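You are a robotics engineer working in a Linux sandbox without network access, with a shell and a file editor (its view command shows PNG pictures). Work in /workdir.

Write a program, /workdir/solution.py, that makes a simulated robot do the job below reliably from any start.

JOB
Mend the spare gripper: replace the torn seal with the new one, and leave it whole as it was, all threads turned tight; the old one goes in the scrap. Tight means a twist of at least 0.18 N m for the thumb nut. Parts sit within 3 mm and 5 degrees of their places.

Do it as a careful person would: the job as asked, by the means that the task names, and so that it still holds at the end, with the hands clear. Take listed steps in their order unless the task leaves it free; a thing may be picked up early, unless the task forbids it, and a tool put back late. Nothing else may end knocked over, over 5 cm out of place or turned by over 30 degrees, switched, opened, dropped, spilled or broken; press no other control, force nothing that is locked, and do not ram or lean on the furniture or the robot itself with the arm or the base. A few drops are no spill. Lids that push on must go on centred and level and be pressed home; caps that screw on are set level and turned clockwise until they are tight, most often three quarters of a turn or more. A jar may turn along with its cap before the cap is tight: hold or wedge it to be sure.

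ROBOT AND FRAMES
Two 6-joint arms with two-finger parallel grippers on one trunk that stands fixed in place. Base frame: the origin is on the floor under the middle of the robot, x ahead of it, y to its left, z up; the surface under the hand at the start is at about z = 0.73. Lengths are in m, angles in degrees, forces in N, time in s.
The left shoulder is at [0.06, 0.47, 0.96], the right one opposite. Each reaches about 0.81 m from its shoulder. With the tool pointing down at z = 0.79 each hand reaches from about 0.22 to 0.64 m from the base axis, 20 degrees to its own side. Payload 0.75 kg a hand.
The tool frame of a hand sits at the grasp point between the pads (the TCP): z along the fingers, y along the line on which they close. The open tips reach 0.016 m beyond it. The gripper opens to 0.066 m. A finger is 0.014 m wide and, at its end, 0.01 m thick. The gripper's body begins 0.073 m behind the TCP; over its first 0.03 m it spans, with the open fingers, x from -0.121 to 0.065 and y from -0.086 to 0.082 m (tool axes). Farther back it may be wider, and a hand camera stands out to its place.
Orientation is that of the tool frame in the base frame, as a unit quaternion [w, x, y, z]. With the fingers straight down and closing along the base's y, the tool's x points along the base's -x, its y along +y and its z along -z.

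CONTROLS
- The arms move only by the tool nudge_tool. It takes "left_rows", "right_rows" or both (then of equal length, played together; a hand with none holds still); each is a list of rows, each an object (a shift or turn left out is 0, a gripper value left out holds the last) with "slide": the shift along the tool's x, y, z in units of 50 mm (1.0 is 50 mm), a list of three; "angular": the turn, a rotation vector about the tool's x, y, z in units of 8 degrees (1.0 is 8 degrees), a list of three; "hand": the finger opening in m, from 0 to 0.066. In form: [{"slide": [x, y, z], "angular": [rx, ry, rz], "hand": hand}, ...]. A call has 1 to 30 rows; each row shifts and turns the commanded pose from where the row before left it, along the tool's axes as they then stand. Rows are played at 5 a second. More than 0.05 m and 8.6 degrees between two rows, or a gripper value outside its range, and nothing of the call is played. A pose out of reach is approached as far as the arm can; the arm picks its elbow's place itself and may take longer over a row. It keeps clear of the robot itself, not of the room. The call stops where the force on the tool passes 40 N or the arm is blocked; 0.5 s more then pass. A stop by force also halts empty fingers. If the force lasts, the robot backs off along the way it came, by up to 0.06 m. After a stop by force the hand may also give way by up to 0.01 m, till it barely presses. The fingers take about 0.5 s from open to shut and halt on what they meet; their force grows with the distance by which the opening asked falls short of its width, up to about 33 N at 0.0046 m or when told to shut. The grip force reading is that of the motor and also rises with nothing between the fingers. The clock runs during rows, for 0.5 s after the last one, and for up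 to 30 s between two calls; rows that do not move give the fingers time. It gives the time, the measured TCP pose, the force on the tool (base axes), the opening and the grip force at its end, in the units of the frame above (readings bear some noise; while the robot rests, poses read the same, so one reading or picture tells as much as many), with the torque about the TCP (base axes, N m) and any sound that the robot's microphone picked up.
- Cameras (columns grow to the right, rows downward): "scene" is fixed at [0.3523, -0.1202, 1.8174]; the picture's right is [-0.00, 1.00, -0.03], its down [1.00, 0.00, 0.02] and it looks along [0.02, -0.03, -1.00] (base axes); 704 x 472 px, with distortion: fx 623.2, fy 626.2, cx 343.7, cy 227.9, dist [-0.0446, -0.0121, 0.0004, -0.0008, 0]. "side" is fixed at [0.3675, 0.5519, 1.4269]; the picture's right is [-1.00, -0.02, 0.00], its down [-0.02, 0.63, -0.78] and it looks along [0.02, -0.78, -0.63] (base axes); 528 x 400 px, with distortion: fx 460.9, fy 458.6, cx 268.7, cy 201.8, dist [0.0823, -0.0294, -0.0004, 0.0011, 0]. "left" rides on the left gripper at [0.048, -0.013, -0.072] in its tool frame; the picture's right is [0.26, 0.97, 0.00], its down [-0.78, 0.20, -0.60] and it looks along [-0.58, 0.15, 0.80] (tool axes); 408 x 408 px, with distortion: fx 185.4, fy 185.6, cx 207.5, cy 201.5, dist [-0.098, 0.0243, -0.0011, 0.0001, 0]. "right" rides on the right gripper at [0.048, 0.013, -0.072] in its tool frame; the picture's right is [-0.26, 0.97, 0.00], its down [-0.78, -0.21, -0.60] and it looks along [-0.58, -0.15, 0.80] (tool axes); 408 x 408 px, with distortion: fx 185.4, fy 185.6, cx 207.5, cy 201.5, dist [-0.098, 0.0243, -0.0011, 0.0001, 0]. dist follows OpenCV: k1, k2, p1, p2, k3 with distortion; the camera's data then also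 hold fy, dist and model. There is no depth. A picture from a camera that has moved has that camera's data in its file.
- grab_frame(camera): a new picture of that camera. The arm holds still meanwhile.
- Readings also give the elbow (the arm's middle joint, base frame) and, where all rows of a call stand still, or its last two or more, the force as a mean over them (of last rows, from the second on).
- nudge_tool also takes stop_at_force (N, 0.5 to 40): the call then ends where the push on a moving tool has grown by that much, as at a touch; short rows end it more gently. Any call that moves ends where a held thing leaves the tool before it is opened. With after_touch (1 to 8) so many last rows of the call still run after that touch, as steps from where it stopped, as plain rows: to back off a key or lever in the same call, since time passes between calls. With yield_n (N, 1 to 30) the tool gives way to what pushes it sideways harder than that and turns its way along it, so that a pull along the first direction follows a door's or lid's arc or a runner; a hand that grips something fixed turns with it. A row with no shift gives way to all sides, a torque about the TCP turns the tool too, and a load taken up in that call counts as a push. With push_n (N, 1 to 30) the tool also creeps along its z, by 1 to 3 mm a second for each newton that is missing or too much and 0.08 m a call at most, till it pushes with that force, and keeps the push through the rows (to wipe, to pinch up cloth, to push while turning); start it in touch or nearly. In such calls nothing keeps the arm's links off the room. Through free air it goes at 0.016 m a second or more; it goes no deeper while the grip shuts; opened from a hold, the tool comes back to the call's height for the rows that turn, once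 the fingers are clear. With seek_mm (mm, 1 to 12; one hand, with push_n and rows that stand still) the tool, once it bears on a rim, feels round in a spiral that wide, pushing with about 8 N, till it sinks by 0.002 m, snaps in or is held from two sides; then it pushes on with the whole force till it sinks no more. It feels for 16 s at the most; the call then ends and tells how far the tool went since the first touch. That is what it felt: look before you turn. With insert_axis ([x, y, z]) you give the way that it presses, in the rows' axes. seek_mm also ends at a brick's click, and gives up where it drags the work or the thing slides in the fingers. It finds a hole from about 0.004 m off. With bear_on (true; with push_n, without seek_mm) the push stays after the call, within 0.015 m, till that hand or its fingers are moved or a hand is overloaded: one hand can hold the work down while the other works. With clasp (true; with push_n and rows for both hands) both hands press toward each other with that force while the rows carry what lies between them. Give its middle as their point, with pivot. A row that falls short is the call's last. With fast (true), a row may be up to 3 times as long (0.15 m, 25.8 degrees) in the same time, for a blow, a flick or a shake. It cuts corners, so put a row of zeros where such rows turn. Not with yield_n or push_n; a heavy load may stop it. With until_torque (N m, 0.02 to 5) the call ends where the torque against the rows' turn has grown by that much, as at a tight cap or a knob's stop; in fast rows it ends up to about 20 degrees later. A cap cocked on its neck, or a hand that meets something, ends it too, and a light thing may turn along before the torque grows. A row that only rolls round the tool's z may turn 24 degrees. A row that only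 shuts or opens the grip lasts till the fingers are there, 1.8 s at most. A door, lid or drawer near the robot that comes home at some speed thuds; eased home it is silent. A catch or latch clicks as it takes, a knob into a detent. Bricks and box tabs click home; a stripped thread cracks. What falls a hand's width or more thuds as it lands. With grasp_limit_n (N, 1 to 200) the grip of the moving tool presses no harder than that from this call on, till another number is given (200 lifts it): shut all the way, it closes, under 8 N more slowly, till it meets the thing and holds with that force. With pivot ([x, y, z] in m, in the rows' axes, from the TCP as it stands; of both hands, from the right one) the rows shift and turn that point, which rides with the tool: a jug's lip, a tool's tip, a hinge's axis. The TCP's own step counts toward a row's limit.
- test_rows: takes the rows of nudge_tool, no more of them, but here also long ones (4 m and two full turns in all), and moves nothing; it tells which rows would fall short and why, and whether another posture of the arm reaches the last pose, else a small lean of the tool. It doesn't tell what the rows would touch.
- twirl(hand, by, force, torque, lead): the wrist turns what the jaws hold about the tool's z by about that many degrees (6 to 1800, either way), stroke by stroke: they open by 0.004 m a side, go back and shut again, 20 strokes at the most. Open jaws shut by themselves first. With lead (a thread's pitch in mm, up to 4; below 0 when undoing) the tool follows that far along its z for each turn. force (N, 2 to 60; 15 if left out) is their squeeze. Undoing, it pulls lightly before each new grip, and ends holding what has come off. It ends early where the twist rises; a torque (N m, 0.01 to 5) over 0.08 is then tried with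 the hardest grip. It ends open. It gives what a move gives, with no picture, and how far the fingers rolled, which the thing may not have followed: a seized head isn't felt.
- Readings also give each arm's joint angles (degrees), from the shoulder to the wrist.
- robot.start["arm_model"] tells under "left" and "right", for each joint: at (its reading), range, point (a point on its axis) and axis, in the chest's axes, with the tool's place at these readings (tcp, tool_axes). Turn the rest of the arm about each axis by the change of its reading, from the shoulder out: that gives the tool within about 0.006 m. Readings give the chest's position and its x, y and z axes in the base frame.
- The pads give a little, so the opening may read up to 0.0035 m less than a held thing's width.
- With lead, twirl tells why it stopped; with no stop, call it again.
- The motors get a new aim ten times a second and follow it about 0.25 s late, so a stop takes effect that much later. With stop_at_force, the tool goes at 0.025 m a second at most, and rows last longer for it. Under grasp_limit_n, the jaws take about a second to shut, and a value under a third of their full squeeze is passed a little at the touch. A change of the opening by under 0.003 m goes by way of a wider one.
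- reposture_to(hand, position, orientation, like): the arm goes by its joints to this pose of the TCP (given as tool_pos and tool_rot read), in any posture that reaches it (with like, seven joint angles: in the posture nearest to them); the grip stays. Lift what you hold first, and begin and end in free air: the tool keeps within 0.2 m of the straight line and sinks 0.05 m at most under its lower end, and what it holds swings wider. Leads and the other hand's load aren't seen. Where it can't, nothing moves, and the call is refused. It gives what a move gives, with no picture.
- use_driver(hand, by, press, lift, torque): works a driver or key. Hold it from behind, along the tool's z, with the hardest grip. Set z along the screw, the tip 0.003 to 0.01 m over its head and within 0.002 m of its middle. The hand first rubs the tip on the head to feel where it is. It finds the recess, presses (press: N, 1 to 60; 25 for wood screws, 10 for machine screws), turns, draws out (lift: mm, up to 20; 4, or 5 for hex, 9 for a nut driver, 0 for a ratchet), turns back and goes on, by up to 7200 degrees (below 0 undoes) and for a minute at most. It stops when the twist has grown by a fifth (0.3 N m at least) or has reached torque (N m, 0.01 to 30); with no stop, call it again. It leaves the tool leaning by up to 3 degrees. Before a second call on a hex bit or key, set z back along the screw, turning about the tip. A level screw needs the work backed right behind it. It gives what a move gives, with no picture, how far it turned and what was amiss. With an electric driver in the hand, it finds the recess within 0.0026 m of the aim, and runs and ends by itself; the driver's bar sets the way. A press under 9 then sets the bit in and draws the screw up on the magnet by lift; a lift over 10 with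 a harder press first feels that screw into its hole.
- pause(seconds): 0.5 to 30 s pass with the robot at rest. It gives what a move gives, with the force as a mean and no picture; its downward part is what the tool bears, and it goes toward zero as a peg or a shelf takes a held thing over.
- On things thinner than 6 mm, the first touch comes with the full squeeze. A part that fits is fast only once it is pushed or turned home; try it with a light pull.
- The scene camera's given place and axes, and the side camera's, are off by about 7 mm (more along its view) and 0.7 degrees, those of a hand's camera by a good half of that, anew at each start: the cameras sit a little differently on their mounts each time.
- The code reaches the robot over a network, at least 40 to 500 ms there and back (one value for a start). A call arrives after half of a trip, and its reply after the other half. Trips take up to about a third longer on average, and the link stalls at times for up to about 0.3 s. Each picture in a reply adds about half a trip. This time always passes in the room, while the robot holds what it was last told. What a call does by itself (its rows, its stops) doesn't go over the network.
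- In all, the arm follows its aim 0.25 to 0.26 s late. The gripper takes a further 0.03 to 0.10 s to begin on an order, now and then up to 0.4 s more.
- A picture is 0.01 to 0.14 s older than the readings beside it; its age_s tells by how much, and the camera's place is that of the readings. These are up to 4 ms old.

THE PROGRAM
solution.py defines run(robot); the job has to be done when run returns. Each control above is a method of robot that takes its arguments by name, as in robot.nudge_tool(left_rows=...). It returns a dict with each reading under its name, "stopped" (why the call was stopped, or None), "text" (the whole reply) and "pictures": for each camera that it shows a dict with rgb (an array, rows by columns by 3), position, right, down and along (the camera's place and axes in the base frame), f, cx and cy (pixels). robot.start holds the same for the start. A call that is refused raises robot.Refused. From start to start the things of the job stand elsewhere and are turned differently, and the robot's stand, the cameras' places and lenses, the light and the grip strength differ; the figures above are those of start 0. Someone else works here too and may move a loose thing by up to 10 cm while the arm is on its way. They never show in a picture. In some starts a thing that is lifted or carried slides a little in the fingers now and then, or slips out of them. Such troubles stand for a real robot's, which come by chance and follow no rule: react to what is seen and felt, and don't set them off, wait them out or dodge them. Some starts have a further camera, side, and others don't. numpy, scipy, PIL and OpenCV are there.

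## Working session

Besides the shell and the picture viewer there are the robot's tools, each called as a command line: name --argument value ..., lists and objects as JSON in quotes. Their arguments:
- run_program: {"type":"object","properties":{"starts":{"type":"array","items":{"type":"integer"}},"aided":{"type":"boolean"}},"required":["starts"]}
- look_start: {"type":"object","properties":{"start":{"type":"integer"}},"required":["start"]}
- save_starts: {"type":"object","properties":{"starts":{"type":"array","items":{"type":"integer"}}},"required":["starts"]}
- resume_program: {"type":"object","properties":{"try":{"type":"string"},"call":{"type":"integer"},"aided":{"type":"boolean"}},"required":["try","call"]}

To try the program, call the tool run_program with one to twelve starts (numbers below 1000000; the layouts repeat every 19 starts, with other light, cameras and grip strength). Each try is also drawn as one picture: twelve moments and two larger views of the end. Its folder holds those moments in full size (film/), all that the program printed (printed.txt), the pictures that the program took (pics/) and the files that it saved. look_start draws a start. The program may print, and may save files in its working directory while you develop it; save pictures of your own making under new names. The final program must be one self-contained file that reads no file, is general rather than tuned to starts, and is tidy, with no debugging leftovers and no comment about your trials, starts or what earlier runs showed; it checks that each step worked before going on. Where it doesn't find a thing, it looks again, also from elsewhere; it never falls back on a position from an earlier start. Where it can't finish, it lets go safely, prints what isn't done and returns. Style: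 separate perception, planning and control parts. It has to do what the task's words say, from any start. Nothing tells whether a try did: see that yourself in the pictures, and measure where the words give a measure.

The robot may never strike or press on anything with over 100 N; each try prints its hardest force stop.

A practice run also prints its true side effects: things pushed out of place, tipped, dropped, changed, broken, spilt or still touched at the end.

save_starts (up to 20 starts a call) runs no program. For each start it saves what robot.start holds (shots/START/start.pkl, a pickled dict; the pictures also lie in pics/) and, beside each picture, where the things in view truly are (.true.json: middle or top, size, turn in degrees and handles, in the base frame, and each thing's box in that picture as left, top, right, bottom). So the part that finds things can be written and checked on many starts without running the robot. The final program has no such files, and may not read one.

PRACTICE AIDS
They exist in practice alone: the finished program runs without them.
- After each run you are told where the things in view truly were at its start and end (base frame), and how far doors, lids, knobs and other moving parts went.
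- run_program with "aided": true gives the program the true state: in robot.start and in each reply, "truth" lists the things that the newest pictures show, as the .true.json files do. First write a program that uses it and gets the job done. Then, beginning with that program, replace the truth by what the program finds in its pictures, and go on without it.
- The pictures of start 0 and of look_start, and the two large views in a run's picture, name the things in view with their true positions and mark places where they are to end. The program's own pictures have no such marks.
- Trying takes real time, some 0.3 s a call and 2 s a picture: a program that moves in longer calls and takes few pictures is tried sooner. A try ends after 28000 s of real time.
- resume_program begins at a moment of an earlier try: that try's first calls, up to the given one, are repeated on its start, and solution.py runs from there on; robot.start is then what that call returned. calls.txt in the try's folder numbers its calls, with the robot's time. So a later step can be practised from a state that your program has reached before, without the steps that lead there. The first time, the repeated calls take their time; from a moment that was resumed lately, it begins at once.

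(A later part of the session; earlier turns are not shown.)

run_program --starts '[112,113,114,115,116,117,118,119,120,121,122,123]'

```text
start 112: the program ran to its end; ended at 975 s after 397 calls; force stops 0; side effects: none; picture: runs/039_start112/film.png
truly, at the start (base frame, m): seal middle [0.479, 0.078, 0.749], turned -113.0 degrees; cover plate middle [0.414, -0.13, 0.856], turned -90.0 degrees; thumb nut middle [0.414, -0.067, 0.869], turned -90.0 degrees; gripper finger middle [0.414, -0.107, 0.901], turned -90.0 degrees; thumb nut middle [0.414, -0.193, 0.869], turned -90.0 degrees; gripper finger middle [0.414, -0.153, 0.901], turned 90.0 degrees; torn seal middle [0.414, -0.13, 0.847], turned -90.0 degrees; scrap top [0.363, -0.274, 0.733], turned 144.0 degrees; seal block middle [0.479, 0.078, 0.737], turned -113.0 degrees; scrap tray middle [0.363, -0.274, 0.745], turned 144.0 degrees; leaflet middle [0.687, -0.105, 0.863], turned -81.0 degrees
truly, at the end (base frame, m): seal middle [0.413, -0.13, 0.847], turned -90.0 degrees; cover plate middle [0.414, -0.129, 0.856], turned -90.0 degrees; thumb nut middle [0.414, -0.067, 0.869], turned -61.0 degrees; gripper finger middle [0.414, -0.107, 0.901], turned -89.0 degrees; thumb nut middle [0.414, -0.193, 0.869], turned -47.0 degrees; gripper finger middle [0.414, -0.153, 0.901], turned 90.0 degrees; torn seal middle [0.366, -0.273, 0.739], turned -34.0 degrees; scrap top [0.367, -0.273, 0.733], turned 148.0 degrees; garnish board middle [0.349, 0.445, 0.803], turned 0.0 degrees; garnish board middle [0.349, 0.49, 0.803], turned 0.0 degrees; scrap tray middle [0.367, -0.273, 0.745], turned 148.0 degrees; board block middle [0.349, 0.49, 0.743], turned -90.0 degrees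; beaker middle [0.514, 0.445, 0.771], turned 90.0 degrees; beaker middle [0.514, 0.545, 0.771], turned 90.0 degrees

start 113: the program ran to its end; ended at 886 s after 364 calls; force stops 0; side effects: none; picture: runs/039_start113/film.png
truly, at the start (base frame, m): seal middle [0.415, 0.107, 0.749], turned -129.0 degrees; cover plate middle [0.364, -0.18, 0.856], turned -90.0 degrees; thumb nut middle [0.364, -0.117, 0.869], turned -90.0 degrees; gripper finger middle [0.364, -0.157, 0.901], turned -90.0 degrees; thumb nut middle [0.364, -0.243, 0.869], turned -90.0 degrees; gripper finger middle [0.364, -0.203, 0.901], turned 90.0 degrees; torn seal middle [0.364, -0.18, 0.847], turned -90.0 degrees; scrap top [0.454, -0.45, 0.733], turned -90.0 degrees; seal block middle [0.415, 0.107, 0.737], turned -129.0 degrees; leaflet middle [0.672, -0.092, 0.863], turned -89.0 degrees; scrap tray middle [0.454, -0.45, 0.745], turned -90.0 degrees
truly, at the end (base frame, m): seal middle [0.364, -0.18, 0.847], turned 90.0 degrees; cover plate middle [0.365, -0.179, 0.856], turned -90.0 degrees; thumb nut middle [0.364, -0.117, 0.869], turned -75.0 degrees; gripper finger middle [0.364, -0.157, 0.901], turned -89.0 degrees; thumb nut middle [0.364, -0.243, 0.869], turned -76.0 degrees; gripper finger middle [0.364, -0.203, 0.901], turned 91.0 degrees; torn seal middle [0.459, -0.452, 0.739], turned -90.0 degrees; scrap top [0.457, -0.45, 0.733], turned -90.0 degrees; garnish board middle [0.299, 0.395, 0.803], turned 0.0 degrees; garnish board middle [0.299, 0.44, 0.803], turned 0.0 degrees; garnish board middle [0.299, 0.485, 0.803], turned 0.0 degrees; board block middle [0.299, 0.44, 0.743], turned -90.0 degrees; beaker middle [0.464, 0.395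, 0.771], turned 90.0 degrees; beaker middle [0.464, 0.495, 0.771], turned 90.0 degrees; scrap tray middle [0.457, -0.45, 0.745], turned -90.0 degrees; seal block middle [0.414, 0.107, 0.737], turned -129.0 degrees

start 114: the program ran to its end; ended at 911 s after 379 calls; force stops 0; side effects: none; picture: runs/039_start114/film.png
truly, at the start (base frame, m): seal middle [0.376, 0.017, 0.749], turned -83.0 degrees; cover plate middle [0.414, -0.13, 0.856], turned -90.0 degrees; thumb nut middle [0.414, -0.067, 0.869], turned -90.0 degrees; gripper finger middle [0.414, -0.107, 0.901], turned -90.0 degrees; thumb nut middle [0.414, -0.193, 0.869], turned -90.0 degrees; gripper finger middle [0.414, -0.153, 0.901], turned 90.0 degrees; torn seal middle [0.414, -0.13, 0.847], turned -90.0 degrees; scrap top [0.504, -0.4, 0.733], turned -90.0 degrees; seal block middle [0.376, 0.017, 0.737], turned -83.0 degrees; leaflet middle [0.675, -0.026, 0.863], turned -104.0 degrees; garnish board middle [0.349, 0.445, 0.803], turned 0.0 degrees; scrap tray middle [0.504, -0.4, 0.745], turned -90.0 degrees
truly, at the end (base frame, m): seal middle [0.415, -0.13, 0.847], turned -90.0 degrees; cover plate middle [0.415, -0.13, 0.856], turned -90.0 degrees; thumb nut middle [0.414, -0.067, 0.869], turned -134.0 degrees; gripper finger middle [0.414, -0.107, 0.901], turned -89.0 degrees; thumb nut middle [0.414, -0.193, 0.869], turned -81.0 degrees; gripper finger middle [0.414, -0.153, 0.901], turned 90.0 degrees; torn seal middle [0.507, -0.402, 0.739], turned -90.0 degrees; scrap top [0.512, -0.4, 0.733], turned -90.0 degrees; garnish board middle [0.349, 0.445, 0.803], turned 0.0 degrees; garnish board middle [0.349, 0.49, 0.803], turned 0.0 degrees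; board block middle [0.349, 0.49, 0.743], turned -90.0 degrees; beaker middle [0.514, 0.445, 0.771], turned 90.0 degrees; scrap tray middle [0.512, -0.4, 0.745], turned -90.0 degrees; beaker middle [0.514, 0.545, 0.771], turned 90.0 degrees

start 115: the program ran to its end; ended at 1035 s after 389 calls; force stops 0; side effects: none; picture: runs/039_start115/film.png
truly, at the start (base frame, m): seal middle [0.413, 0.12, 0.749], turned -93.0 degrees; cover plate middle [0.414, -0.13, 0.856], turned -90.0 degrees; thumb nut middle [0.414, -0.067, 0.869], turned -90.0 degrees; gripper finger middle [0.414, -0.107, 0.901], turned -90.0 degrees; thumb nut middle [0.414, -0.193, 0.869], turned -90.0 degrees; gripper finger middle [0.414, -0.153, 0.901], turned 90.0 degrees; torn seal middle [0.414, -0.13, 0.847], turned -90.0 degrees; scrap top [0.504, -0.4, 0.733], turned -90.0 degrees; seal block middle [0.413, 0.12, 0.737], turned -93.0 degrees; leaflet middle [0.7, -0.045, 0.863], turned -93.0 degrees; scrap tray middle [0.504, -0.4, 0.745], turned -90.0 degrees
truly, at the end (base frame, m): seal middle [0.414, -0.131, 0.847], turned -90.0 degrees; cover plate middle [0.415, -0.13, 0.856], turned -90.0 degrees; thumb nut middle [0.414, -0.067, 0.869], turned -125.0 degrees; gripper finger middle [0.414, -0.107, 0.901], turned -89.0 degrees; thumb nut middle [0.414, -0.193, 0.869], turned -127.0 degrees; gripper finger middle [0.414, -0.153, 0.901], turned 90.0 degrees; torn seal middle [0.507, -0.398, 0.739], turned -90.0 degrees; scrap top [0.51, -0.4, 0.733], turned -90.0 degrees; garnish board middle [0.349, 0.445, 0.803], turned 0.0 degrees; scrap tray middle [0.51, -0.4, 0.745], turned -90.0 degrees; seal block middle [0.412, 0.12, 0.737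], turned -93.0 degrees

start 116: the program ran to its end; ended at 978 s after 372 calls; force stops 0; side effects: none; picture: runs/039_start116/film.png
truly, at the start (base frame, m): seal middle [0.375, 0.037, 0.749], turned -87.0 degrees; cover plate middle [0.364, -0.18, 0.856], turned -90.0 degrees; thumb nut middle [0.364, -0.117, 0.869], turned -90.0 degrees; gripper finger middle [0.364, -0.157, 0.901], turned -90.0 degrees; thumb nut middle [0.364, -0.243, 0.869], turned -90.0 degrees; gripper finger middle [0.364, -0.203, 0.901], turned 90.0 degrees; torn seal middle [0.364, -0.18, 0.847], turned -90.0 degrees; scrap top [0.454, -0.45, 0.733], turned -90.0 degrees; seal block middle [0.375, 0.037, 0.737], turned -87.0 degrees; scrap tray middle [0.454, -0.45, 0.745], turned -90.0 degrees; leaflet middle [0.654, -0.135, 0.863], turned -85.0 degrees
truly, at the end (base frame, m): seal middle [0.365, -0.18, 0.847], turned -90.0 degrees; cover plate middle [0.364, -0.18, 0.856], turned -91.0 degrees; thumb nut middle [0.364, -0.117, 0.87], turned 131.0 degrees; gripper finger middle [0.364, -0.157, 0.901], turned -90.0 degrees; thumb nut middle [0.364, -0.243, 0.869], turned -94.0 degrees; gripper finger middle [0.364, -0.203, 0.901], turned 90.0 degrees; torn seal middle [0.463, -0.452, 0.739], turned -90.0 degrees; scrap top [0.466, -0.449, 0.733], turned -90.0 degrees; scrap tray middle [0.466, -0.449, 0.745], turned -90.0 degrees
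trying again: the scrap tray is not where it was

start 117: the program ran to its end; ended at 1011 s after 396 calls; force stops 0; side effects: none; picture: runs/039_start117/film.png
truly, at the start (base frame, m): seal middle [0.303, 0.013, 0.749], turned -54.0 degrees; cover plate middle [0.364, -0.18, 0.856], turned -90.0 degrees; thumb nut middle [0.364, -0.117, 0.869], turned -90.0 degrees; gripper finger middle [0.364, -0.157, 0.901], turned -90.0 degrees; thumb nut middle [0.364, -0.243, 0.869], turned -90.0 degrees; gripper finger middle [0.364, -0.203, 0.901], turned 90.0 degrees; torn seal middle [0.364, -0.18, 0.847], turned -90.0 degrees; scrap top [0.454, -0.45, 0.733], turned -90.0 degrees; garnish board middle [0.299, 0.485, 0.803], turned 0.0 degrees; garnish board middle [0.299, 0.44, 0.803], turned 0.0 degrees; garnish board middle [0.299, 0.395, 0.803], turned 0.0 degrees; beaker middle [0.464, 0.495, 0.771], turned 90.0 degrees; beaker middle [0.464, 0.395, 0.771], turned 90.0 degrees; board block middle [0.299, 0.44, 0.743], turned -90.0 degrees; scrap tray middle [0.454, -0.45, 0.745], turned -90.0 degrees; leaflet middle [0.646, -0.166, 0.863], turned -95.0 degrees
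truly, at the end (base frame, m): seal middle [0.363, -0.179, 0.847], turned -90.0 degrees; cover plate middle [0.365, -0.179, 0.856], turned -90.0 degrees; thumb nut middle [0.364, -0.117, 0.869], turned -103.0 degrees; gripper finger middle [0.364, -0.157, 0.901], turned -89.0 degrees; thumb nut middle [0.364, -0.243, 0.869], turned 2.0 degrees; gripper finger middle [0.364, -0.203, 0.901], turned 91.0 degrees; torn seal middle [0.459, -0.452, 0.739], turned -91.0 degrees; scrap top [0.466, -0.45, 0.733], turned -90.0 degrees; garnish board middle [0.299, 0.395, 0.803], turned 0.0 degrees; garnish board middle [0.299, 0.44, 0.803], turned 0.0 degrees; garnish board middle [0.299, 0.485, 0.803], turned 0.0 degrees; board block middle [0.299, 0.44, 0.743], turned -90.0 degrees; beaker middle [0.464, 0.395, 0.771], turned 90.0 degrees; beaker middle [0.464, 0.495, 0.771], turned 90.0 degrees; scrap tray middle [0.466, -0.45, 0.745], turned -90.0 degrees

start 118: the program ran to its end; ended at 1095 s after 408 calls; force stops 0; side effects: none; picture: runs/039_start118/film.png
truly, at the start (base frame, m): seal middle [0.396, 0.103, 0.749], turned -78.0 degrees; cover plate middle [0.414, -0.13, 0.856], turned -90.0 degrees; thumb nut middle [0.414, -0.067, 0.869], turned -90.0 degrees; gripper finger middle [0.414, -0.107, 0.901], turned -90.0 degrees; thumb nut middle [0.414, -0.193, 0.869], turned -90.0 degrees; gripper finger middle [0.414, -0.153, 0.901], turned 90.0 degrees; torn seal middle [0.414, -0.13, 0.847], turned -90.0 degrees; scrap top [0.504, -0.4, 0.733], turned -90.0 degrees; seal block middle [0.396, 0.103, 0.737], turned -78.0 degrees; scrap tray middle [0.504, -0.4, 0.745], turned -90.0 degrees
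truly, at the end (base frame, m): seal middle [0.414, -0.129, 0.847], turned -90.0 degrees; cover plate middle [0.414, -0.13, 0.856], turned -90.0 degrees; thumb nut middle [0.414, -0.067, 0.869], turned -59.0 degrees; gripper finger middle [0.414, -0.107, 0.901], turned -89.0 degrees; thumb nut middle [0.414, -0.193, 0.869], turned -17.0 degrees; gripper finger middle [0.414, -0.153, 0.901], turned 90.0 degrees; torn seal middle [0.508, -0.399, 0.739], turned -90.0 degrees; scrap top [0.51, -0.399, 0.733], turned -90.0 degrees; garnish board middle [0.349, 0.445, 0.803], turned 0.0 degrees; board block middle [0.349, 0.49, 0.743], turned -90.0 degrees; beaker middle [0.514, 0.445, 0.771], turned 90.0 degrees; scrap tray middle [0.51, -0.399, 0.745], turned -90.0 degrees; beaker middle [0.514, 0.545, 0.771], turned 90.0 degrees; seal block middle [0.395, 0.103, 0.737], turned -78.0 degrees
trying again: the thumb nut is not where it was

start 119: the program ran to its end; ended at 1175 s after 426 calls; force stops 0; side effects: none; picture: runs/039_start119/film.png
truly, at the start (base frame, m): seal middle [0.558, 0.114, 0.749], turned -92.0 degrees; cover plate middle [0.414, -0.13, 0.856], turned -90.0 degrees; thumb nut middle [0.414, -0.067, 0.869], turned -90.0 degrees; gripper finger middle [0.414, -0.107, 0.901], turned -90.0 degrees; thumb nut middle [0.414, -0.193, 0.869], turned -90.0 degrees; gripper finger middle [0.414, -0.153, 0.901], turned 90.0 degrees; torn seal middle [0.414, -0.13, 0.847], turned -90.0 degrees; scrap top [0.504, -0.4, 0.733], turned -90.0 degrees; seal block middle [0.558, 0.114, 0.737], turned -92.0 degrees; scrap tray middle [0.504, -0.4, 0.745], turned -90.0 degrees; garnish board middle [0.349, 0.445, 0.803], turned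 0.0 degrees
truly, at the end (base frame, m): seal middle [0.414, -0.129, 0.847], turned -90.0 degrees; cover plate middle [0.415, -0.129, 0.856], turned -90.0 degrees; thumb nut middle [0.414, -0.067, 0.869], turned -102.0 degrees; gripper finger middle [0.414, -0.107, 0.901], turned -89.0 degrees; thumb nut middle [0.414, -0.193, 0.869], turned -107.0 degrees; gripper finger middle [0.414, -0.153, 0.901], turned 90.0 degrees; torn seal middle [0.505, -0.397, 0.739], turned -90.0 degrees; scrap top [0.5, -0.4, 0.733], turned -90.0 degrees; garnish board middle [0.349, 0.445, 0.803], turned 0.0 degrees; garnish board middle [0.349, 0.49, 0.803], turned 0.0 degrees; board block middle [0.349, 0.49, 0.743], turned -90.0 degrees; beaker middle [0.514, 0.445, 0.771], turned 90.0 degrees; scrap tray middle [0.5, -0.4, 0.745], turned -90.0 degrees
trying again: the new seal lies otherwise than planned
trying again: the thumb nut does not go on

start 120: the program ran to its end; ended at 1016 s after 431 calls; force stops 0; side effects: none; picture: runs/039_start120/film.png
truly, at the start (base frame, m): seal middle [0.378, 0.046, 0.749], turned -55.0 degrees; cover plate middle [0.414, -0.13, 0.856], turned -90.0 degrees; thumb nut middle [0.414, -0.067, 0.869], turned -90.0 degrees; gripper finger middle [0.414, -0.107, 0.901], turned -90.0 degrees; thumb nut middle [0.414, -0.193, 0.869], turned -90.0 degrees; gripper finger middle [0.414, -0.153, 0.901], turned 90.0 degrees; torn seal middle [0.414, -0.13, 0.847], turned -90.0 degrees; scrap top [0.504, -0.4, 0.733], turned -90.0 degrees; seal block middle [0.378, 0.046, 0.737], turned -55.0 degrees
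truly, at the end (base frame, m): seal middle [0.413, -0.13, 0.847], turned -90.0 degrees; cover plate middle [0.415, -0.129, 0.856], turned 90.0 degrees; thumb nut middle [0.414, -0.067, 0.869], turned -109.0 degrees; gripper finger middle [0.414, -0.107, 0.901], turned -89.0 degrees; thumb nut middle [0.414, -0.193, 0.869], turned -64.0 degrees; gripper finger middle [0.414, -0.153, 0.901], turned 91.0 degrees; torn seal middle [0.504, -0.398, 0.739], turned -90.0 degrees; scrap top [0.505, -0.4, 0.733], turned -90.0 degrees; garnish board middle [0.349, 0.445, 0.803], turned 0.0 degrees; garnish board middle [0.349, 0.49, 0.803], turned 0.0 degrees; board block middle [0.349, 0.49, 0.743], turned -90.0 degrees; beaker middle [0.514, 0.445, 0.771], turned 90.0 degrees; scrap tray middle [0.505, -0.4, 0.745], turned -90.0 degrees; seal block middle [0.378, 0.045, 0.737], turned -55.0 degrees
trying again: the cover plate slipped out of the jaws
trying again: the cover plate slipped out of the jaws

start 121: the program ran to its end; ended at 894 s after 365 calls; force stops 0; side effects: none; picture: runs/039_start121/film.png
truly, at the start (base frame, m): seal middle [0.496, 0.031, 0.749], turned -80.0 degrees; cover plate middle [0.364, -0.13, 0.856], turned -90.0 degrees; thumb nut middle [0.364, -0.067, 0.869], turned -90.0 degrees; gripper finger middle [0.364, -0.107, 0.901], turned -90.0 degrees; thumb nut middle [0.364, -0.193, 0.869], turned -90.0 degrees; gripper finger middle [0.364, -0.153, 0.901], turned 90.0 degrees; torn seal middle [0.364, -0.13, 0.847], turned -90.0 degrees; scrap top [0.454, -0.4, 0.733], turned -90.0 degrees; seal block middle [0.496, 0.031, 0.737], turned -80.0 degrees; leaflet middle [0.663, -0.054, 0.863], turned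 -91.0 degrees; scrap tray middle [0.454, -0.4, 0.745], turned -90.0 degrees
truly, at the end (base frame, m): seal middle [0.364, -0.13, 0.847], turned -90.0 degrees; cover plate middle [0.364, -0.13, 0.856], turned -90.0 degrees; thumb nut middle [0.364, -0.067, 0.869], turned -105.0 degrees; gripper finger middle [0.364, -0.107, 0.901], turned -89.0 degrees; thumb nut middle [0.364, -0.193, 0.869], turned -85.0 degrees; gripper finger middle [0.364, -0.153, 0.901], turned 91.0 degrees; torn seal middle [0.458, -0.402, 0.739], turned -90.0 degrees; scrap top [0.46, -0.4, 0.733], turned -90.0 degrees; garnish board middle [0.299, 0.445, 0.803], turned 0.0 degrees; garnish board middle [0.299, 0.49, 0.803], turned 0.0 degrees; garnish board middle [0.299, 0.535, 0.803], turned 0.0 degrees; beaker middle [0.464, 0.445, 0.771], turned 90.0 degrees; board block middle [0.299, 0.49, 0.743], turned -90.0 degrees; scrap tray middle [0.46, -0.4, 0.745], turned -90.0 degrees; beaker middle [0.464, 0.545, 0.771], turned 90.0 degrees

start 122: the program ran to its end; ended at 1025 s after 397 calls; force stops 0; side effects: none; picture: runs/039_start122/film.png
truly, at the start (base frame, m): seal middle [0.448, 0.038, 0.749], turned -63.0 degrees; cover plate middle [0.414, -0.13, 0.856], turned -90.0 degrees; thumb nut middle [0.414, -0.067, 0.869], turned -90.0 degrees; gripper finger middle [0.414, -0.107, 0.901], turned -90.0 degrees; thumb nut middle [0.414, -0.193, 0.869], turned -90.0 degrees; gripper finger middle [0.414, -0.153, 0.901], turned 90.0 degrees; torn seal middle [0.414, -0.13, 0.847], turned -90.0 degrees; scrap top [0.389, -0.281, 0.733], turned -21.0 degrees; seal block middle [0.448, 0.038, 0.737], turned -63.0 degrees; scrap tray middle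 [0.389, -0.281, 0.745], turned -21.0 degrees; leaflet middle [0.673, -0.024, 0.863], turned -95.0 degrees; garnish board middle [0.349, 0.445, 0.803], turned 0.0 degrees
truly, at the end (base frame, m): seal middle [0.415, -0.129, 0.847], turned -90.0 degrees; cover plate middle [0.415, -0.129, 0.856], turned -90.0 degrees; thumb nut middle [0.414, -0.067, 0.869], turned 58.0 degrees; gripper finger middle [0.414, -0.107, 0.901], turned -88.0 degrees; thumb nut middle [0.414, -0.193, 0.869], turned 56.0 degrees; gripper finger middle [0.414, -0.153, 0.901], turned 90.0 degrees; torn seal middle [0.405, -0.285, 0.739], turned 163.0 degrees; scrap top [0.393, -0.283, 0.733], turned -16.0 degrees; garnish board middle [0.349, 0.445, 0.803], turned 0.0 degrees; garnish board middle [0.349, 0.49, 0.803], turned 0.0 degrees; garnish board middle [0.349, 0.535, 0.803], turned 0.0 degrees; scrap tray middle [0.393, -0.283, 0.745], turned -16.0 degrees; board block middle [0.349, 0.49, 0.743], turned -90.0 degrees; beaker middle [0.514, 0.445, 0.771], turned 90.0 degrees; beaker middle [0.514, 0.545, 0.771], turned 90.0 degrees

start 123: the program ran to its end; ended at 898 s after 387 calls; force stops 0; side effects: none; picture: runs/039_start123/film.png
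truly, at the start (base frame, m): seal middle [0.362, 0.076, 0.749], turned -78.0 degrees; cover plate middle [0.414, -0.13, 0.856], turned -90.0 degrees; thumb nut middle [0.414, -0.067, 0.869], turned -90.0 degrees; gripper finger middle [0.414, -0.107, 0.901], turned -90.0 degrees; thumb nut middle [0.414, -0.193, 0.869], turned -90.0 degrees; gripper finger middle [0.414, -0.153, 0.901], turned 90.0 degrees; torn seal middle [0.414, -0.13, 0.847], turned -90.0 degrees; scrap top [0.504, -0.4, 0.733], turned -90.0 degrees; seal block middle [0.362, 0.076, 0.737], turned -78.0 degrees; leaflet middle [0.668, -0.014, 0.863], turned -93.0 degrees; scrap tray middle [0.504, -0.4, 0.745], turned -90.0 degrees
truly, at the end (base frame, m): seal middle [0.415, -0.129, 0.847], turned -90.0 degrees; cover plate middle [0.415, -0.129, 0.856], turned -90.0 degrees; thumb nut middle [0.414, -0.067, 0.869], turned -44.0 degrees; gripper finger middle [0.414, -0.107, 0.901], turned -89.0 degrees; thumb nut middle [0.414, -0.193, 0.869], turned -55.0 degrees; gripper finger middle [0.414, -0.153, 0.901], turned 91.0 degrees; torn seal middle [0.508, -0.402, 0.739], turned -90.0 degrees; scrap top [0.511, -0.4, 0.733], turned -90.0 degrees; beaker middle [0.514, 0.445, 0.771], turned 90.0 degrees; scrap tray middle [0.511, -0.4, 0.745], turned -90.0 degrees; seal block middle [0.361, 0.075, 0.737], turned -78.0 degrees
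```

```bash
cd /workdir; ls; cat build.sh; grep -n "roll" runs/039_start116/dev.txt | tail -30
```

```text
__pycache__
build.sh
calls.py
dev.py
devlog.py
e1.py
e10.py
e11.py
e12.py
e13.py
e14.py
e15.py
e16.py
e17.py
e18.py
e19.py
e2.py
e20.py
e21.py
e22.py
e3.py
e4.py
e5.py
e6.py
e7.py
e8.py
e9.py
ed.py
exp1.py
exp2.py
exp3.py
exp4.py
exp5.py
expbase.py
jfit.py
kin_dev.py
lg.sh
model_dev.py
mont.py
off.py
pics
pv.py
runs
shots
solution.py
src
start0
t1.py
t10.py
t11.py
t12.py
t12b.py
t13.py
t14.py
t15.py
t16.py
t17.py
t18.py
t19.py
t2.py
t20.py
t21.py
t22.py
t23.py
t24.py
t25.py
t26.py
t27.py
t28.py
t29.py
t3.py
t30.py
t31.py
t32.py
t33.py
t34.py
t35.py
t36.py
t37.py
t4.py
t5.py
t6.py
t7.py
t8.py
t9.py
tmp
x_ck.py
x_ds.py
x_lean.py
x_monkey.py
x_r.py
x_res.py
x_survey.py
#!/bin/bash
# usage: build.sh main.py [...]  (dev)   |  build.sh final
cd /workdir
if [ "$1" = final ]; then cat src/[a-z]_*.py > solution.py; else cat src/[a-z]_*.py devlog.py "$@" > solution.py; fi
python3 -m py_compile solution.py
200: 249  660   roll 200 q5 45 twist 0.025 (352.1 -117.1 148.9 yaw 7 lean 2) F [-6.3 -7.4  1.5] w 23.9
201: 250  665   roll 110 q5 155 twist 0.017 (356.0 -113.4 148.5 yaw -104 lean 1) F [ 1.7  0.8 -0.4] w 24.0
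204: 256  683   roll 200 q5 45 twist -0.012 (353.4 -117.4 147.5 yaw 7 lean 1) F [-3.1 -3.8  5.9] w 24.8
205: 257  687   roll 110 q5 155 twist 0.006 (355.5 -115.0 147.4 yaw -103 lean 1) F [-3.1 -2.2  0.5] w 24.9
208: 261  700   roll 200 q5 -58 twist -0.190 (357.0 -120.8 147.2 yaw 109 lean 1) F [-2.3 -0.8 -0.7] w 24.1
209: 262  701   roll 3 q5 -58 twist 0.209 (357.0 -120.8 147.2 yaw 109 lean 1) F [-2.4 -2.9  1.4] w 24.1
210: 263  702   roll 3 q5 -54 twist 0.124 (356.8 -120.8 147.2 yaw 105 lean 1) F [-0.9 -2.7  3.8] w 24.1
211: 264  703   roll 3 q5 -52 twist 0.221 (356.6 -120.8 147.2 yaw 103 lean 1) F [-2.1 -2.7  0.5] w 24.1
212: 265  704   roll 3 q5 -49 twist 0.279 (356.2 -120.5 147.0 yaw 100 lean 1) F [-1.7 -2.3  1.4] w 24.1
213: 266  705   roll 3 q5 -47 twist 0.417 (356.1 -120.5 147.0 yaw 98 lean 1) F [-2.8 -3.8  0.4] w 24.1
237: 293  768   roll 200 q5 45 twist -0.030 (355.5 -242.0 154.5 yaw -5 lean 1) F [-3.5 -1.5  0.6] w 24.3
238: 294  771   roll 110 q5 154 twist 0.050 (357.3 -241.2 154.4 yaw -114 lean 0) F [-2.  -1.6 -0.1] w 24.7
240: 298  784   roll 200 q5 45 twist -0.018 (355.7 -242.1 155.0 yaw -5 lean 1) F [-2.6 -2.4  0.1] w 24.2
241: 299  788   roll 110 q5 154 twist 0.046 (357.6 -240.9 154.6 yaw -115 lean 0) F [0.3 0.1 0.4] w 24.1
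243: 303  802   roll 200 q5 45 twist -0.012 (355.0 -242.1 154.4 yaw -5 lean 1) F [-4.9 -3.1  0.1] w 24.7
244: 304  806   roll 110 q5 155 twist 0.027 (357.6 -240.2 154.1 yaw -115 lean 0) F [ 0.   1.  -2.5] w 24.7
246: 308  820   roll 200 q5 45 twist -0.014 (354.6 -242.0 154.5 yaw -5 lean 1) F [-4.5 -4.1  3.4] w 24.2
247: 309  824   roll 110 q5 154 twist -0.022 (357.9 -239.9 154.5 yaw -114 lean 0) F [ 1.7  0.1 -0.1] w 23.8
249: 313  837   roll 200 q5 45 twist -0.042 (354.8 -241.8 154.3 yaw -5 lean 1) F [-6.2 -4.7  2.5] w 24.7
250: 314  840   roll 110 q5 154 twist 0.006 (357.8 -240.4 154.4 yaw -115 lean 0) F [-2.  -0.6  0.4] w 24.7
252: 318  854   roll 200 q5 46 twist -0.045 (354.1 -241.9 154.9 yaw -6 lean 1) F [-6.6 -5.6  4.4] w 24.0
253: 319  858   roll 109 q5 154 twist -0.001 (357.8 -239.7 154.7 yaw -114 lean 0) F [-0.1 -0.2 -1. ] w 24.0
256: 324  873   roll 200 q5 44 twist -0.003 (355.2 -241.8 154.6 yaw -4 lean 1) F [-4.3 -3.4 -0.8] w 24.9
257: 325  877   roll 111 q5 155 twist 0.106 (357.6 -240.8 154.3 yaw -115 lean 0) F [ 1.6  0.4 -0.2] w 24.8
260: 329  886   roll 200 q5 -129 twist -0.166 (359.6 -242.8 155.1 yaw 169 lean 1) F [0.4 0.2 0.2] w 23.8
261: 330  887   roll 3 q5 -129 twist 0.188 (359.6 -242.8 155.1 yaw 169 lean 1) F [1.5 0.4 0.2] w 23.8
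262: 331  888   roll 3 q5 -126 twist 0.296 (359.6 -242.9 155.1 yaw 166 lean 1) F [ 0.4 -1.8 -0.1] w 23.8
263: 332  889   roll 3 q5 -124 twist 0.311 (359.6 -243.1 155.1 yaw 163 lean 1) F [ 2.1 -0.5  3.6] w 23.8
264: 333  890   roll 3 q5 -120 twist 0.326 (359.5 -243.2 155.1 yaw 160 lean 1) F [-1.7 -1.6 -0.3] w 23.8
265: 334  891   roll 3 q5 -118 twist 0.351 (359.7 -243.5 155.2 yaw 158 lean 1) F [ 0.7 -1.8  0.8] w 23.9
```

```bash
cd /workdir; for s in 116 118 119 120; do echo == $s; cat runs/039_start$s/printed.txt | tail -20; grep ">>>" runs/039_start$s/dev.txt | head -60; done
```

```text
== 116
trying again: the scrap tray is not where it was
 161  412 >>> trying again: the scrap tray is not where it was
== 118
trying again: the thumb nut is not where it was
 281  737 >>> trying again: the thumb nut is not where it was
== 119
trying again: the new seal lies otherwise than planned
trying again: the thumb nut does not go on
 165  450 >>> trying again: the new seal lies otherwise than planned
 318  858 >>> trying again: the thumb nut does not go on
== 120
trying again: the cover plate slipped out of the jaws
trying again: the cover plate slipped out of the jaws
 204  468 >>> trying again: the cover plate slipped out of the jaws
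 214  495 >>> trying again: the cover plate slipped out of the jaws
```

```bash
cd /workdir; ./build.sh final; wc solution.py; grep -n -i -E "debug|start [0-9]|run [0-9]|trial|TODO|open\(|pickle|truth|imwrite|savez|dev" solution.py | head -20; sed -n 1,420p solution.py
```

```text
  2527  15243 123111 solution.py
112:    """A diagonal pose covariance from standard deviations."""
"""Mends the spare gripper: takes it apart, scraps the torn seal, and builds it up again on the new one.

Perception fits models of the things' edges to the hand cameras' pictures and, with the spare gripper as a landmark,
keeps track of where the hands truly are. Planning picks grasps, places and routes on a height map of the bench.
Control moves the arms against their friction and holds the skills: take, set down, fit, screw and push. The job
brings one thing after another to its place, checks that it is there, and looks and plans anew if it is not.
"""

from functools import lru_cache, partial
from itertools import islice, product, takewhile

import cv2
import numpy as np
from scipy.spatial import ConvexHull
from scipy.spatial.transform import Rotation

MM = 1e-3
DEG = np.pi / 180


# ----------------------------------------------------------------------------
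# Geometry
# ----------------------------------------------------------------------------

def mm(*values):
    return np.array(values, float) * MM


def lattice(xs, ys, zs):
    return np.stack(np.meshgrid(xs, ys, zs, indexing="ij"), -1).reshape(-1, 3)


def box(half_x, half_y, z0, z1, centre=(0, 0)):
    return lattice((centre[0] - half_x, centre[0] + half_x), (centre[1] - half_y, centre[1] + half_y), (z0, z1))


def pose(position=(0, 0, 0), rotation=None):
    T = np.eye(4)
    T[:3, 3] = position
    if rotation is not None:
        T[:3, :3] = rotation
    return T


def rot(vector):
    return cv2.Rodrigues(np.array(vector, float))[0]


def rotvec(R):
    return Rotation.from_matrix(R).as_rotvec()


def shift(x=0.0, y=0.0, z=0.0):
    return pose((x, y, z))


def turn(x=0.0, y=0.0, z=0.0):
    return pose(rotation=rot((x, y, z)))


def inv(T):
    return pose(-T[:3, :3].T @ T[:3, 3], T[:3, :3].T)


def apply(T, points):
    return np.asarray(points) @ T[:3, :3].T + T[:3, 3]


def step(twist):
    """The transform that shifts by twist[:3] and turns by twist[3:]."""
    return pose(twist[:3], rot(twist[3:]))


def gap(A, B):
    """The twist, in A's own axes, that leads from A to B."""
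    D = inv(A) @ B
    return np.r_[D[:3, 3], rotvec(D[:3, :3])]


def skew(v):
    return np.array([[0, -v[2], v[1]], [v[2], 0, -v[0]], [-v[1], v[0], 0]])


def adjoint(T):
    """Maps a twist given in frame T to the frame that T is given in."""
    R = T[:3, :3]
    return np.block([[R, skew(T[:3, 3]) @ R], [np.zeros((3, 3)), R]])


def unit(v):
    v = np.asarray(v, float)
    return v / (np.linalg.norm(v, axis=-1, keepdims=True) + 1e-12)


def wrap(angle):
    return (angle + np.pi) % (2 * np.pi) - np.pi


def yaw_of(T):
    return np.arctan2(T[1, 0] - T[0, 1], T[0, 0] + T[1, 1])


def tilt_of(T):
    return np.arccos(np.clip(T[2, 2], -1, 1))


def upright(position, yaw=0.0):
    return pose(position, rot((0, 0, yaw)))


def spread(shift_mm, turn_deg):
    """A diagonal pose covariance from standard deviations."""
    return np.diag(np.r_[np.broadcast_to(shift_mm, 3) * MM, np.broadcast_to(turn_deg, 3) * DEG] ** 2)


FLIP = turn(y=np.pi)


# ----------------------------------------------------------------------------
# Perception: pictures, shapes and the edge fit
# ----------------------------------------------------------------------------

class Picture:
    """One camera picture with its lens and the pose that was reported for it."""

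    def __init__(self, data):
        self.rgb = np.ascontiguousarray(data["rgb"][:, :, :3], np.uint8)
        self.height, self.width = self.rgb.shape[:2]
        self.K = np.array([[data["f"], 0, data["cx"]], [0, data.get("fy", data["f"]), data["cy"]], [0, 0, 1.0]])
        self.dist = np.array(data.get("dist", np.zeros(5)), float)
        axes = np.array([data["right"], data["down"], data["along"]], float).T
        self.reported = pose(data["position"], Rotation.from_matrix(axes).as_matrix())
        self.lab = self._balanced_lab()
        smooth = cv2.GaussianBlur(self.lab, (0, 0), 0.6)
        self.dx = cv2.Scharr(smooth, cv2.CV_32F, 1, 0, scale=1 / 32)
        self.dy = cv2.Scharr(smooth, cv2.CV_32F, 0, 1, scale=1 / 32)

    def _balanced_lab(self):
        """Lab colours, scaled so that the bench and the walls come out a fixed neutral grey."""
        rgb = self.rgb.astype(np.float32) / 255
        flat = rgb[::3, ::3].reshape(-1, 3)
        top, low = flat.max(1), flat.min(1)
        plain = (top - low < 0.33 * top) & (top < 0.98) & (top > 0.45 * np.percentile(top, 90))
        grey = np.median(flat[plain] if plain.sum() > 50 else flat, 0) + 1e-3
        return cv2.cvtColor(np.clip(rgb * (0.62 / grey).astype(np.float32), 0, 1), cv2.COLOR_RGB2Lab)

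    def project(self, points):
        """Pixels of points given in the camera's frame."""
        z = np.maximum(points[..., 2], 1e-4)
        x, y = np.clip(points[..., 0] / z, -3, 3), np.clip(points[..., 1] / z, -3, 3)
        k1, k2, p1, p2, k3 = self.dist
        r2 = x * x + y * y
        bounded = np.minimum(r2, 2.0 * (self.width / self.K[0, 0]) ** 2 / 3)
        radial = 1 + bounded * (k1 + bounded * (k2 + bounded * k3))
        u = x * radial + 2 * p1 * x * y + p2 * (r2 + 2 * x * x)
        v = y * radial + 2 * p2 * x * y + p1 * (r2 + 2 * y * y)
        return np.stack([u * self.K[0, 0] + self.K[0, 2], v * self.K[1, 1] + self.K[1, 2]], -1)

    def inside(self, pixels, border=2):
        u, v = pixels[..., 0], pixels[..., 1]
        return (u > border) & (v > border) & (u < self.width - 1 - border) & (v < self.height - 1 - border)

    @staticmethod
    def sample(image, pixels):
        grid = np.atleast_3d(pixels.T).T.astype(np.float32) if pixels.ndim == 2 else pixels.astype(np.float32)
        values = cv2.remap(image, grid[..., 0], grid[..., 1], cv2.INTER_LINEAR, borderMode=cv2.BORDER_REPLICATE)
        return values[0] if pixels.ndim == 2 else values


# What an edge looks like: the direction, in Lab, in which the inside differs from the outside.
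ANY = (0.0, 0.0, 0.0)
DARK = (-1.0, 0.0, 0.0)
YELLOW = (0.0, 0.1, 1.0)
BLUE = (0.0, 0.0, -1.0)
NAVY = (-0.7, 0.0, -0.7)
RED = (0.0, 1.0, 0.3)


class Shape:
    """Edge samples of a rigid thing, and the convex solids with which it hides others."""

    FIELDS = ("point", "tangent", "face", "wall", "outward", "look", "outline_only")

    def __init__(self):
        self.samples = {name: [] for name in self.FIELDS}
        self.solids = []
        self.corners = []

    def add(self, point, tangent, face, wall, outward=None, look=ANY, outline_only=False):
        """Edge points between two faces; `outward` leads away from the side that `look` describes. Some edges show
        only where they are part of the outline."""
        count = len(point)
        outward = wall if outward is None else outward
        for name, value in zip(self.FIELDS, (point, unit(tangent), unit(face), unit(wall), unit(outward), look)):
            self.samples[name].append(np.broadcast_to(np.asarray(value, float), (count, 3)))
        self.samples["outline_only"].append(np.full(count, outline_only))

    def line(self, a, b, face, wall, pitch=2.5 * MM, **options):
        a, b = np.asarray(a, float), np.asarray(b, float)
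        count = max(2, round(float(np.linalg.norm(b - a)) / pitch))
        t = (np.arange(count)[:, None] + 1) / (count + 1)
        self.add(a + t * (b - a), b - a, face, wall, **options)

    def circle(self, centre, radius, up, hole=False, count=32, **options):
        angle = (np.arange(count) + 0.5) * 2 * np.pi / count
        radial = np.c_[np.cos(angle), np.sin(angle), np.zeros(count)]
        wall = -radial if hole else radial
        face = np.array([0, 0, up])
        self.add(np.asarray(centre) + radius * radial, np.cross([0, 0, 1], radial), face,
                 face if hole else wall, outward=-wall if hole else None, **options)

    def opening(self, centre, half_x, half_y, **options):
        """The rim of a rectangular hole in a face that looks up."""
        signs = np.array([[1, 1, 0], [-1, 1, 0], [-1, -1, 0], [1, -1, 0]])
        corner = np.asarray(centre) + signs * [half_x, half_y, 0]
        for k in range(4):
            outward = signs[k] + signs[(k + 1) % 4]
            self.line(corner[k], corner[(k + 1) % 4], (0, 0, 1), (0, 0, 1), outward=outward, **options)

    def solid(self, corners):
        corners = np.asarray(corners, float)
        self.solids.append(np.unique(np.round(ConvexHull(corners).equations, 7), axis=0))
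        self.corners.append(corners)

    def block(self, low, high, z0, z1, top=None, edges="tsb", **options):
        """A box, or with `top` a tapered one; `edges` picks its top, side and bottom edges."""
        def ring(lo, hi, z):
            return np.array([[hi[0], hi[1], z], [lo[0], hi[1], z], [lo[0], lo[1], z], [hi[0], lo[1], z]])
        under, over = ring(low, high, z0), ring(*(top or (low, high)), z1)
        walls = [np.cross(under[(k + 1) % 4] - under[k], over[k] - under[k]) for k in range(4)]
        for k in range(4):
            following = (k + 1) % 4
            if "t" in edges:
                self.line(over[k], over[following], (0, 0, 1), walls[k], **options)
            if "b" in edges:
                self.line(under[k], under[following], (0, 0, -1), walls[k], **options)
            if "s" in edges:
                self.line(under[k], over[k], walls[k - 1], walls[k], **options)
        self.solid(np.r_[under, over])

    def cylinder(self, centre, radius, z0, z1):
        angle = np.arange(12) * np.pi / 6
        ring = np.asarray(centre) + radius * np.c_[np.cos(angle), np.sin(angle)]
        self.solid(np.r_[np.c_[ring, np.full(12, z0)], np.c_[ring, np.full(12, z1)]])

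    def include(self, other, T=np.eye(4)):
        for name in self.FIELDS:
            value = getattr(other, name)
            if name == "point":
                value = apply(T, value)
            elif name in ("tangent", "face", "wall", "outward"):
                value = value @ T[:3, :3].T
            self.samples[name].append(value)
        for corners in other.corners:
            self.solid(apply(T, corners))
        return self

    def done(self):
        for name, parts in self.samples.items():
            setattr(self, name, np.concatenate(parts) if parts else np.zeros((0, 3)))
        most = max(map(len, self.solids))
        self.planes = np.array([np.resize(planes, (most, 4)) for planes in self.solids], np.float32).transpose(1, 0, 2)
        return self

    def thinned(self, count):
        """A copy with at most so many samples."""
        thin = Shape()
        thin.planes = self.planes
        for name in self.FIELDS:
            setattr(thin, name, getattr(self, name)[::len(self.point) // count + 1])
        return thin

    def hides(self, eye, points, margin=0.0):
        """Which of the points cannot be seen from the eye; all in the shape's frame."""
        start = np.float32(self.planes[..., :3] @ eye + self.planes[..., 3] - margin)[..., None]
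        rate = self.planes[..., :3] @ np.float32(points - eye).T + np.float32(1e-12)
        crossing = -start / rate
        enter = np.where(rate < 0, crossing, 0).max(0)
        leave = np.where(rate < 0, 1, crossing).min(0)
        return (np.maximum(enter, 0) < np.minimum(leave, 1)).any(0)


class Outline:
    """The visible edge samples of a shape at pose T in the camera's frame, and how they move with it."""

    def __init__(self, picture, shape, T, blockers=(), spacing=1.5):
        eye = inv(T)[:3, 3]
        sight = unit(eye - shape.point)
        grazing = 0.4 * np.all(shape.face == shape.wall, 1)
        front_face = np.sum(sight * shape.face, 1) > grazing
        front_wall = np.sum(sight * shape.wall, 1) > grazing
        keep = front_face | front_wall
        keep &= ~(shape.outline_only & front_face & front_wall)
        seen = apply(T, shape.point)
        pixel = picture.project(seen)
        keep &= picture.inside(pixel, 3) & (seen[:, 2] > 0.01)
        index = np.flatnonzero(keep)
        index = index[~shape.hides(eye, shape.point[index], -0.15 * MM)]
        for blocker, place, margin in blockers:
            back = inv(place)
            index = index[~blocker.hides(back[:3, 3], apply(back, seen[index]), margin)]
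        R, point = T[:3, :3], shape.point[index]
        seen, pixel = seen[index], pixel[index]
        lens = np.stack([(picture.project(seen + 1e-5 * axis) - pixel) / 1e-5 for axis in R.T], -1)

        def flow(direction):
            return np.einsum("nij,nj->ni", lens, direction[index])

        along = flow(shape.tangent)
        normal = unit(along[:, ::-1] * [1, -1])
        outline = (front_face != front_wall)[index, None]
        away = np.where(outline, flow(shape.face + shape.wall), flow(shape.outward))
        normal *= np.where(np.sum(normal * away, 1) < 0, -1, 1)[:, None]
        pull = np.einsum("ni,nij->nj", normal, lens)
        self.index, self.pixel, self.normal = index, pixel, normal
        self.jacobian = np.c_[pull, np.cross(point, pull)]
        self.look = shape.look[index]
        self.weight = np.clip(np.linalg.norm(along, axis=1) * 2.5 * MM / spacing, 0.1, 1)


class EdgeEvidence:
    """Colour steps found across each sample of an outline, within `reach` pixels."""

    PITCH = 0.5
    FAINT, CLEAR = 0.8, 3.0

    def __init__(self, picture, outline, reach):
        self.outline = outline
        self.offset = np.arange(-reach, reach + 0.01, self.PITCH)
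        normal = outline.normal[:, None]
        tangent = normal[..., ::-1] * [1, -1]
        grid = outline.pixel[:, None] + self.offset[None, :, None] * normal
        dx = sum(picture.sample(picture.dx, grid + side * tangent) for side in (-0.7, 0.7)) / 2
        dy = sum(picture.sample(picture.dy, grid + side * tangent) for side in (-0.7, 0.7)) / 2
        across = dx * normal[..., :1] + dy * normal[..., 1:]
        lengthwise = dx * tangent[..., :1] + dy * tangent[..., 1:]
        look = outline.look[:, None]
        free = ~outline.look.any(1)[:, None]
        strength = np.where(free, np.linalg.norm(across, axis=2), -np.sum(across * look, 2))
        askew = np.where(free, np.linalg.norm(lengthwise, axis=2), np.abs(np.sum(lengthwise * look, 2)))
        before, here, after = strength[:, :-2], strength[:, 1:-1], strength[:, 2:]
        peak = (here > before) & (here >= after) & (here > self.FAINT)
        straight = np.clip(2 - 3.5 * askew[:, 1:-1] / np.maximum(here, 1e-6), 0, 1)
        excess = np.maximum(here - self.FAINT, 0)
        quality = np.where(peak, straight * excess / (excess + self.CLEAR), 0)
        where = self.offset[1:-1] + self.PITCH * 0.5 * (before - after) / np.minimum(before - 2 * here + after, -1e-9)
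        best = np.argsort(-quality, 1)[:, :max(3, int(reach // 2) + 2)]
        self.quality = np.take_along_axis(quality, best, 1)
        self.where = np.where(self.quality > 0, np.take_along_axis(where, best, 1), 1e3)

    def support(self, moved, sigma):
        """Support from each candidate step when the samples have moved so many pixels."""
        return self.quality * np.exp(-0.5 * ((self.where - moved[..., None]) / sigma) ** 2)

    def score(self, moved, sigma):
        return np.log1p(self.support(moved, sigma).max(-1) / 0.15) @ self.outline.weight

    def equations(self, moved, sigma):
        """Weights and aims (pixels) of the samples for one step of the robust fit."""
        support = self.support(moved, sigma)
        share = support / (support.sum(1, keepdims=True) + 0.1)
        total = share.sum(1)
        return total * self.outline.weight, (share * self.where).sum(1) / np.maximum(total, 1e-9)


class Fit:
    """A shape's pose in the camera's frame, how firmly the edges fix it, and what share of how many were found."""

    def __init__(self, T, information, match, count, score):
        self.T, self.information, self.match, self.count, self.score = T, information, match, count, score


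EDGE_NOISE = 0.9


def settle_edges(evidence, twist, prior_twist, prior_information, sigmas):
    """Robust least squares on linearised edges; returns the twist and the edges' information."""
    J = evidence.outline.jacobian
    for sigma in sigmas:
        weight, aim = evidence.equations(J @ twist, sigma)
        weight = weight / max(EDGE_NOISE, sigma) ** 2
        information = J.T @ (J * weight[:, None])
        twist = np.linalg.solve(information + prior_information,
                                J.T @ (weight * aim) + prior_information @ prior_twist)
    return twist, information


def polish(picture, shape, T, prior, prior_information, blockers, rounds=2):
    """Draws the shape onto the nearest edges."""
    for _ in range(rounds):
        outline = Outline(picture, shape, T, blockers)
        if len(outline.index) < 6:
            return None
        evidence = EdgeEvidence(picture, outline, 3.5)
        twist, information = settle_edges(evidence, np.zeros(6), gap(T, prior), prior_information, (1.0, 0.8, 0.6, 0.6))
        T = T @ step(twist)
    moved = outline.jacobian @ twist
    off = gap(prior, T)
    count = outline.weight.sum()
    match = (evidence.support(moved, 0.8).max(1) > 0.12) @ outline.weight / count
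    score = 0.5 * (evidence.score(moved, 0.7) - 0.35 * count) - 0.5 * off @ prior_information @ off
    return Fit(T, information, match, count, score)


def fit_shape(picture, shape, prior, covariance, blockers=(), tries=4):
    """The most likely pose of a shape near a prior one, both in the camera's frame; None if out of sight."""
    outline = Outline(picture, shape, prior, blockers)
    if len(outline.index) < 6:
        return None
    J = outline.jacobian
    prior_information = np.linalg.inv(covariance)
    doubt = np.percentile(np.sqrt(np.einsum("ni,ij,nj->n", J, covariance, J)), 80)
    evidence = EdgeEvidence(picture, outline, float(np.clip(np.ceil(2.5 * doubt + 2), 4, 16)))
    normal = np.random.default_rng(0).standard_normal((300, 6))
    normal[0] = 0
    twists = normal @ np.linalg.cholesky(covariance).T
    coarse = float(np.clip(0.4 * doubt, 1.0, 2.5))
    ranking = np.argsort(-(0.5 * evidence.score(twists @ J.T, coarse) - 0.25 * np.sum(normal ** 2, 1)))
    found = []
    for k in [0, *ranking[:3 * tries]]:
```

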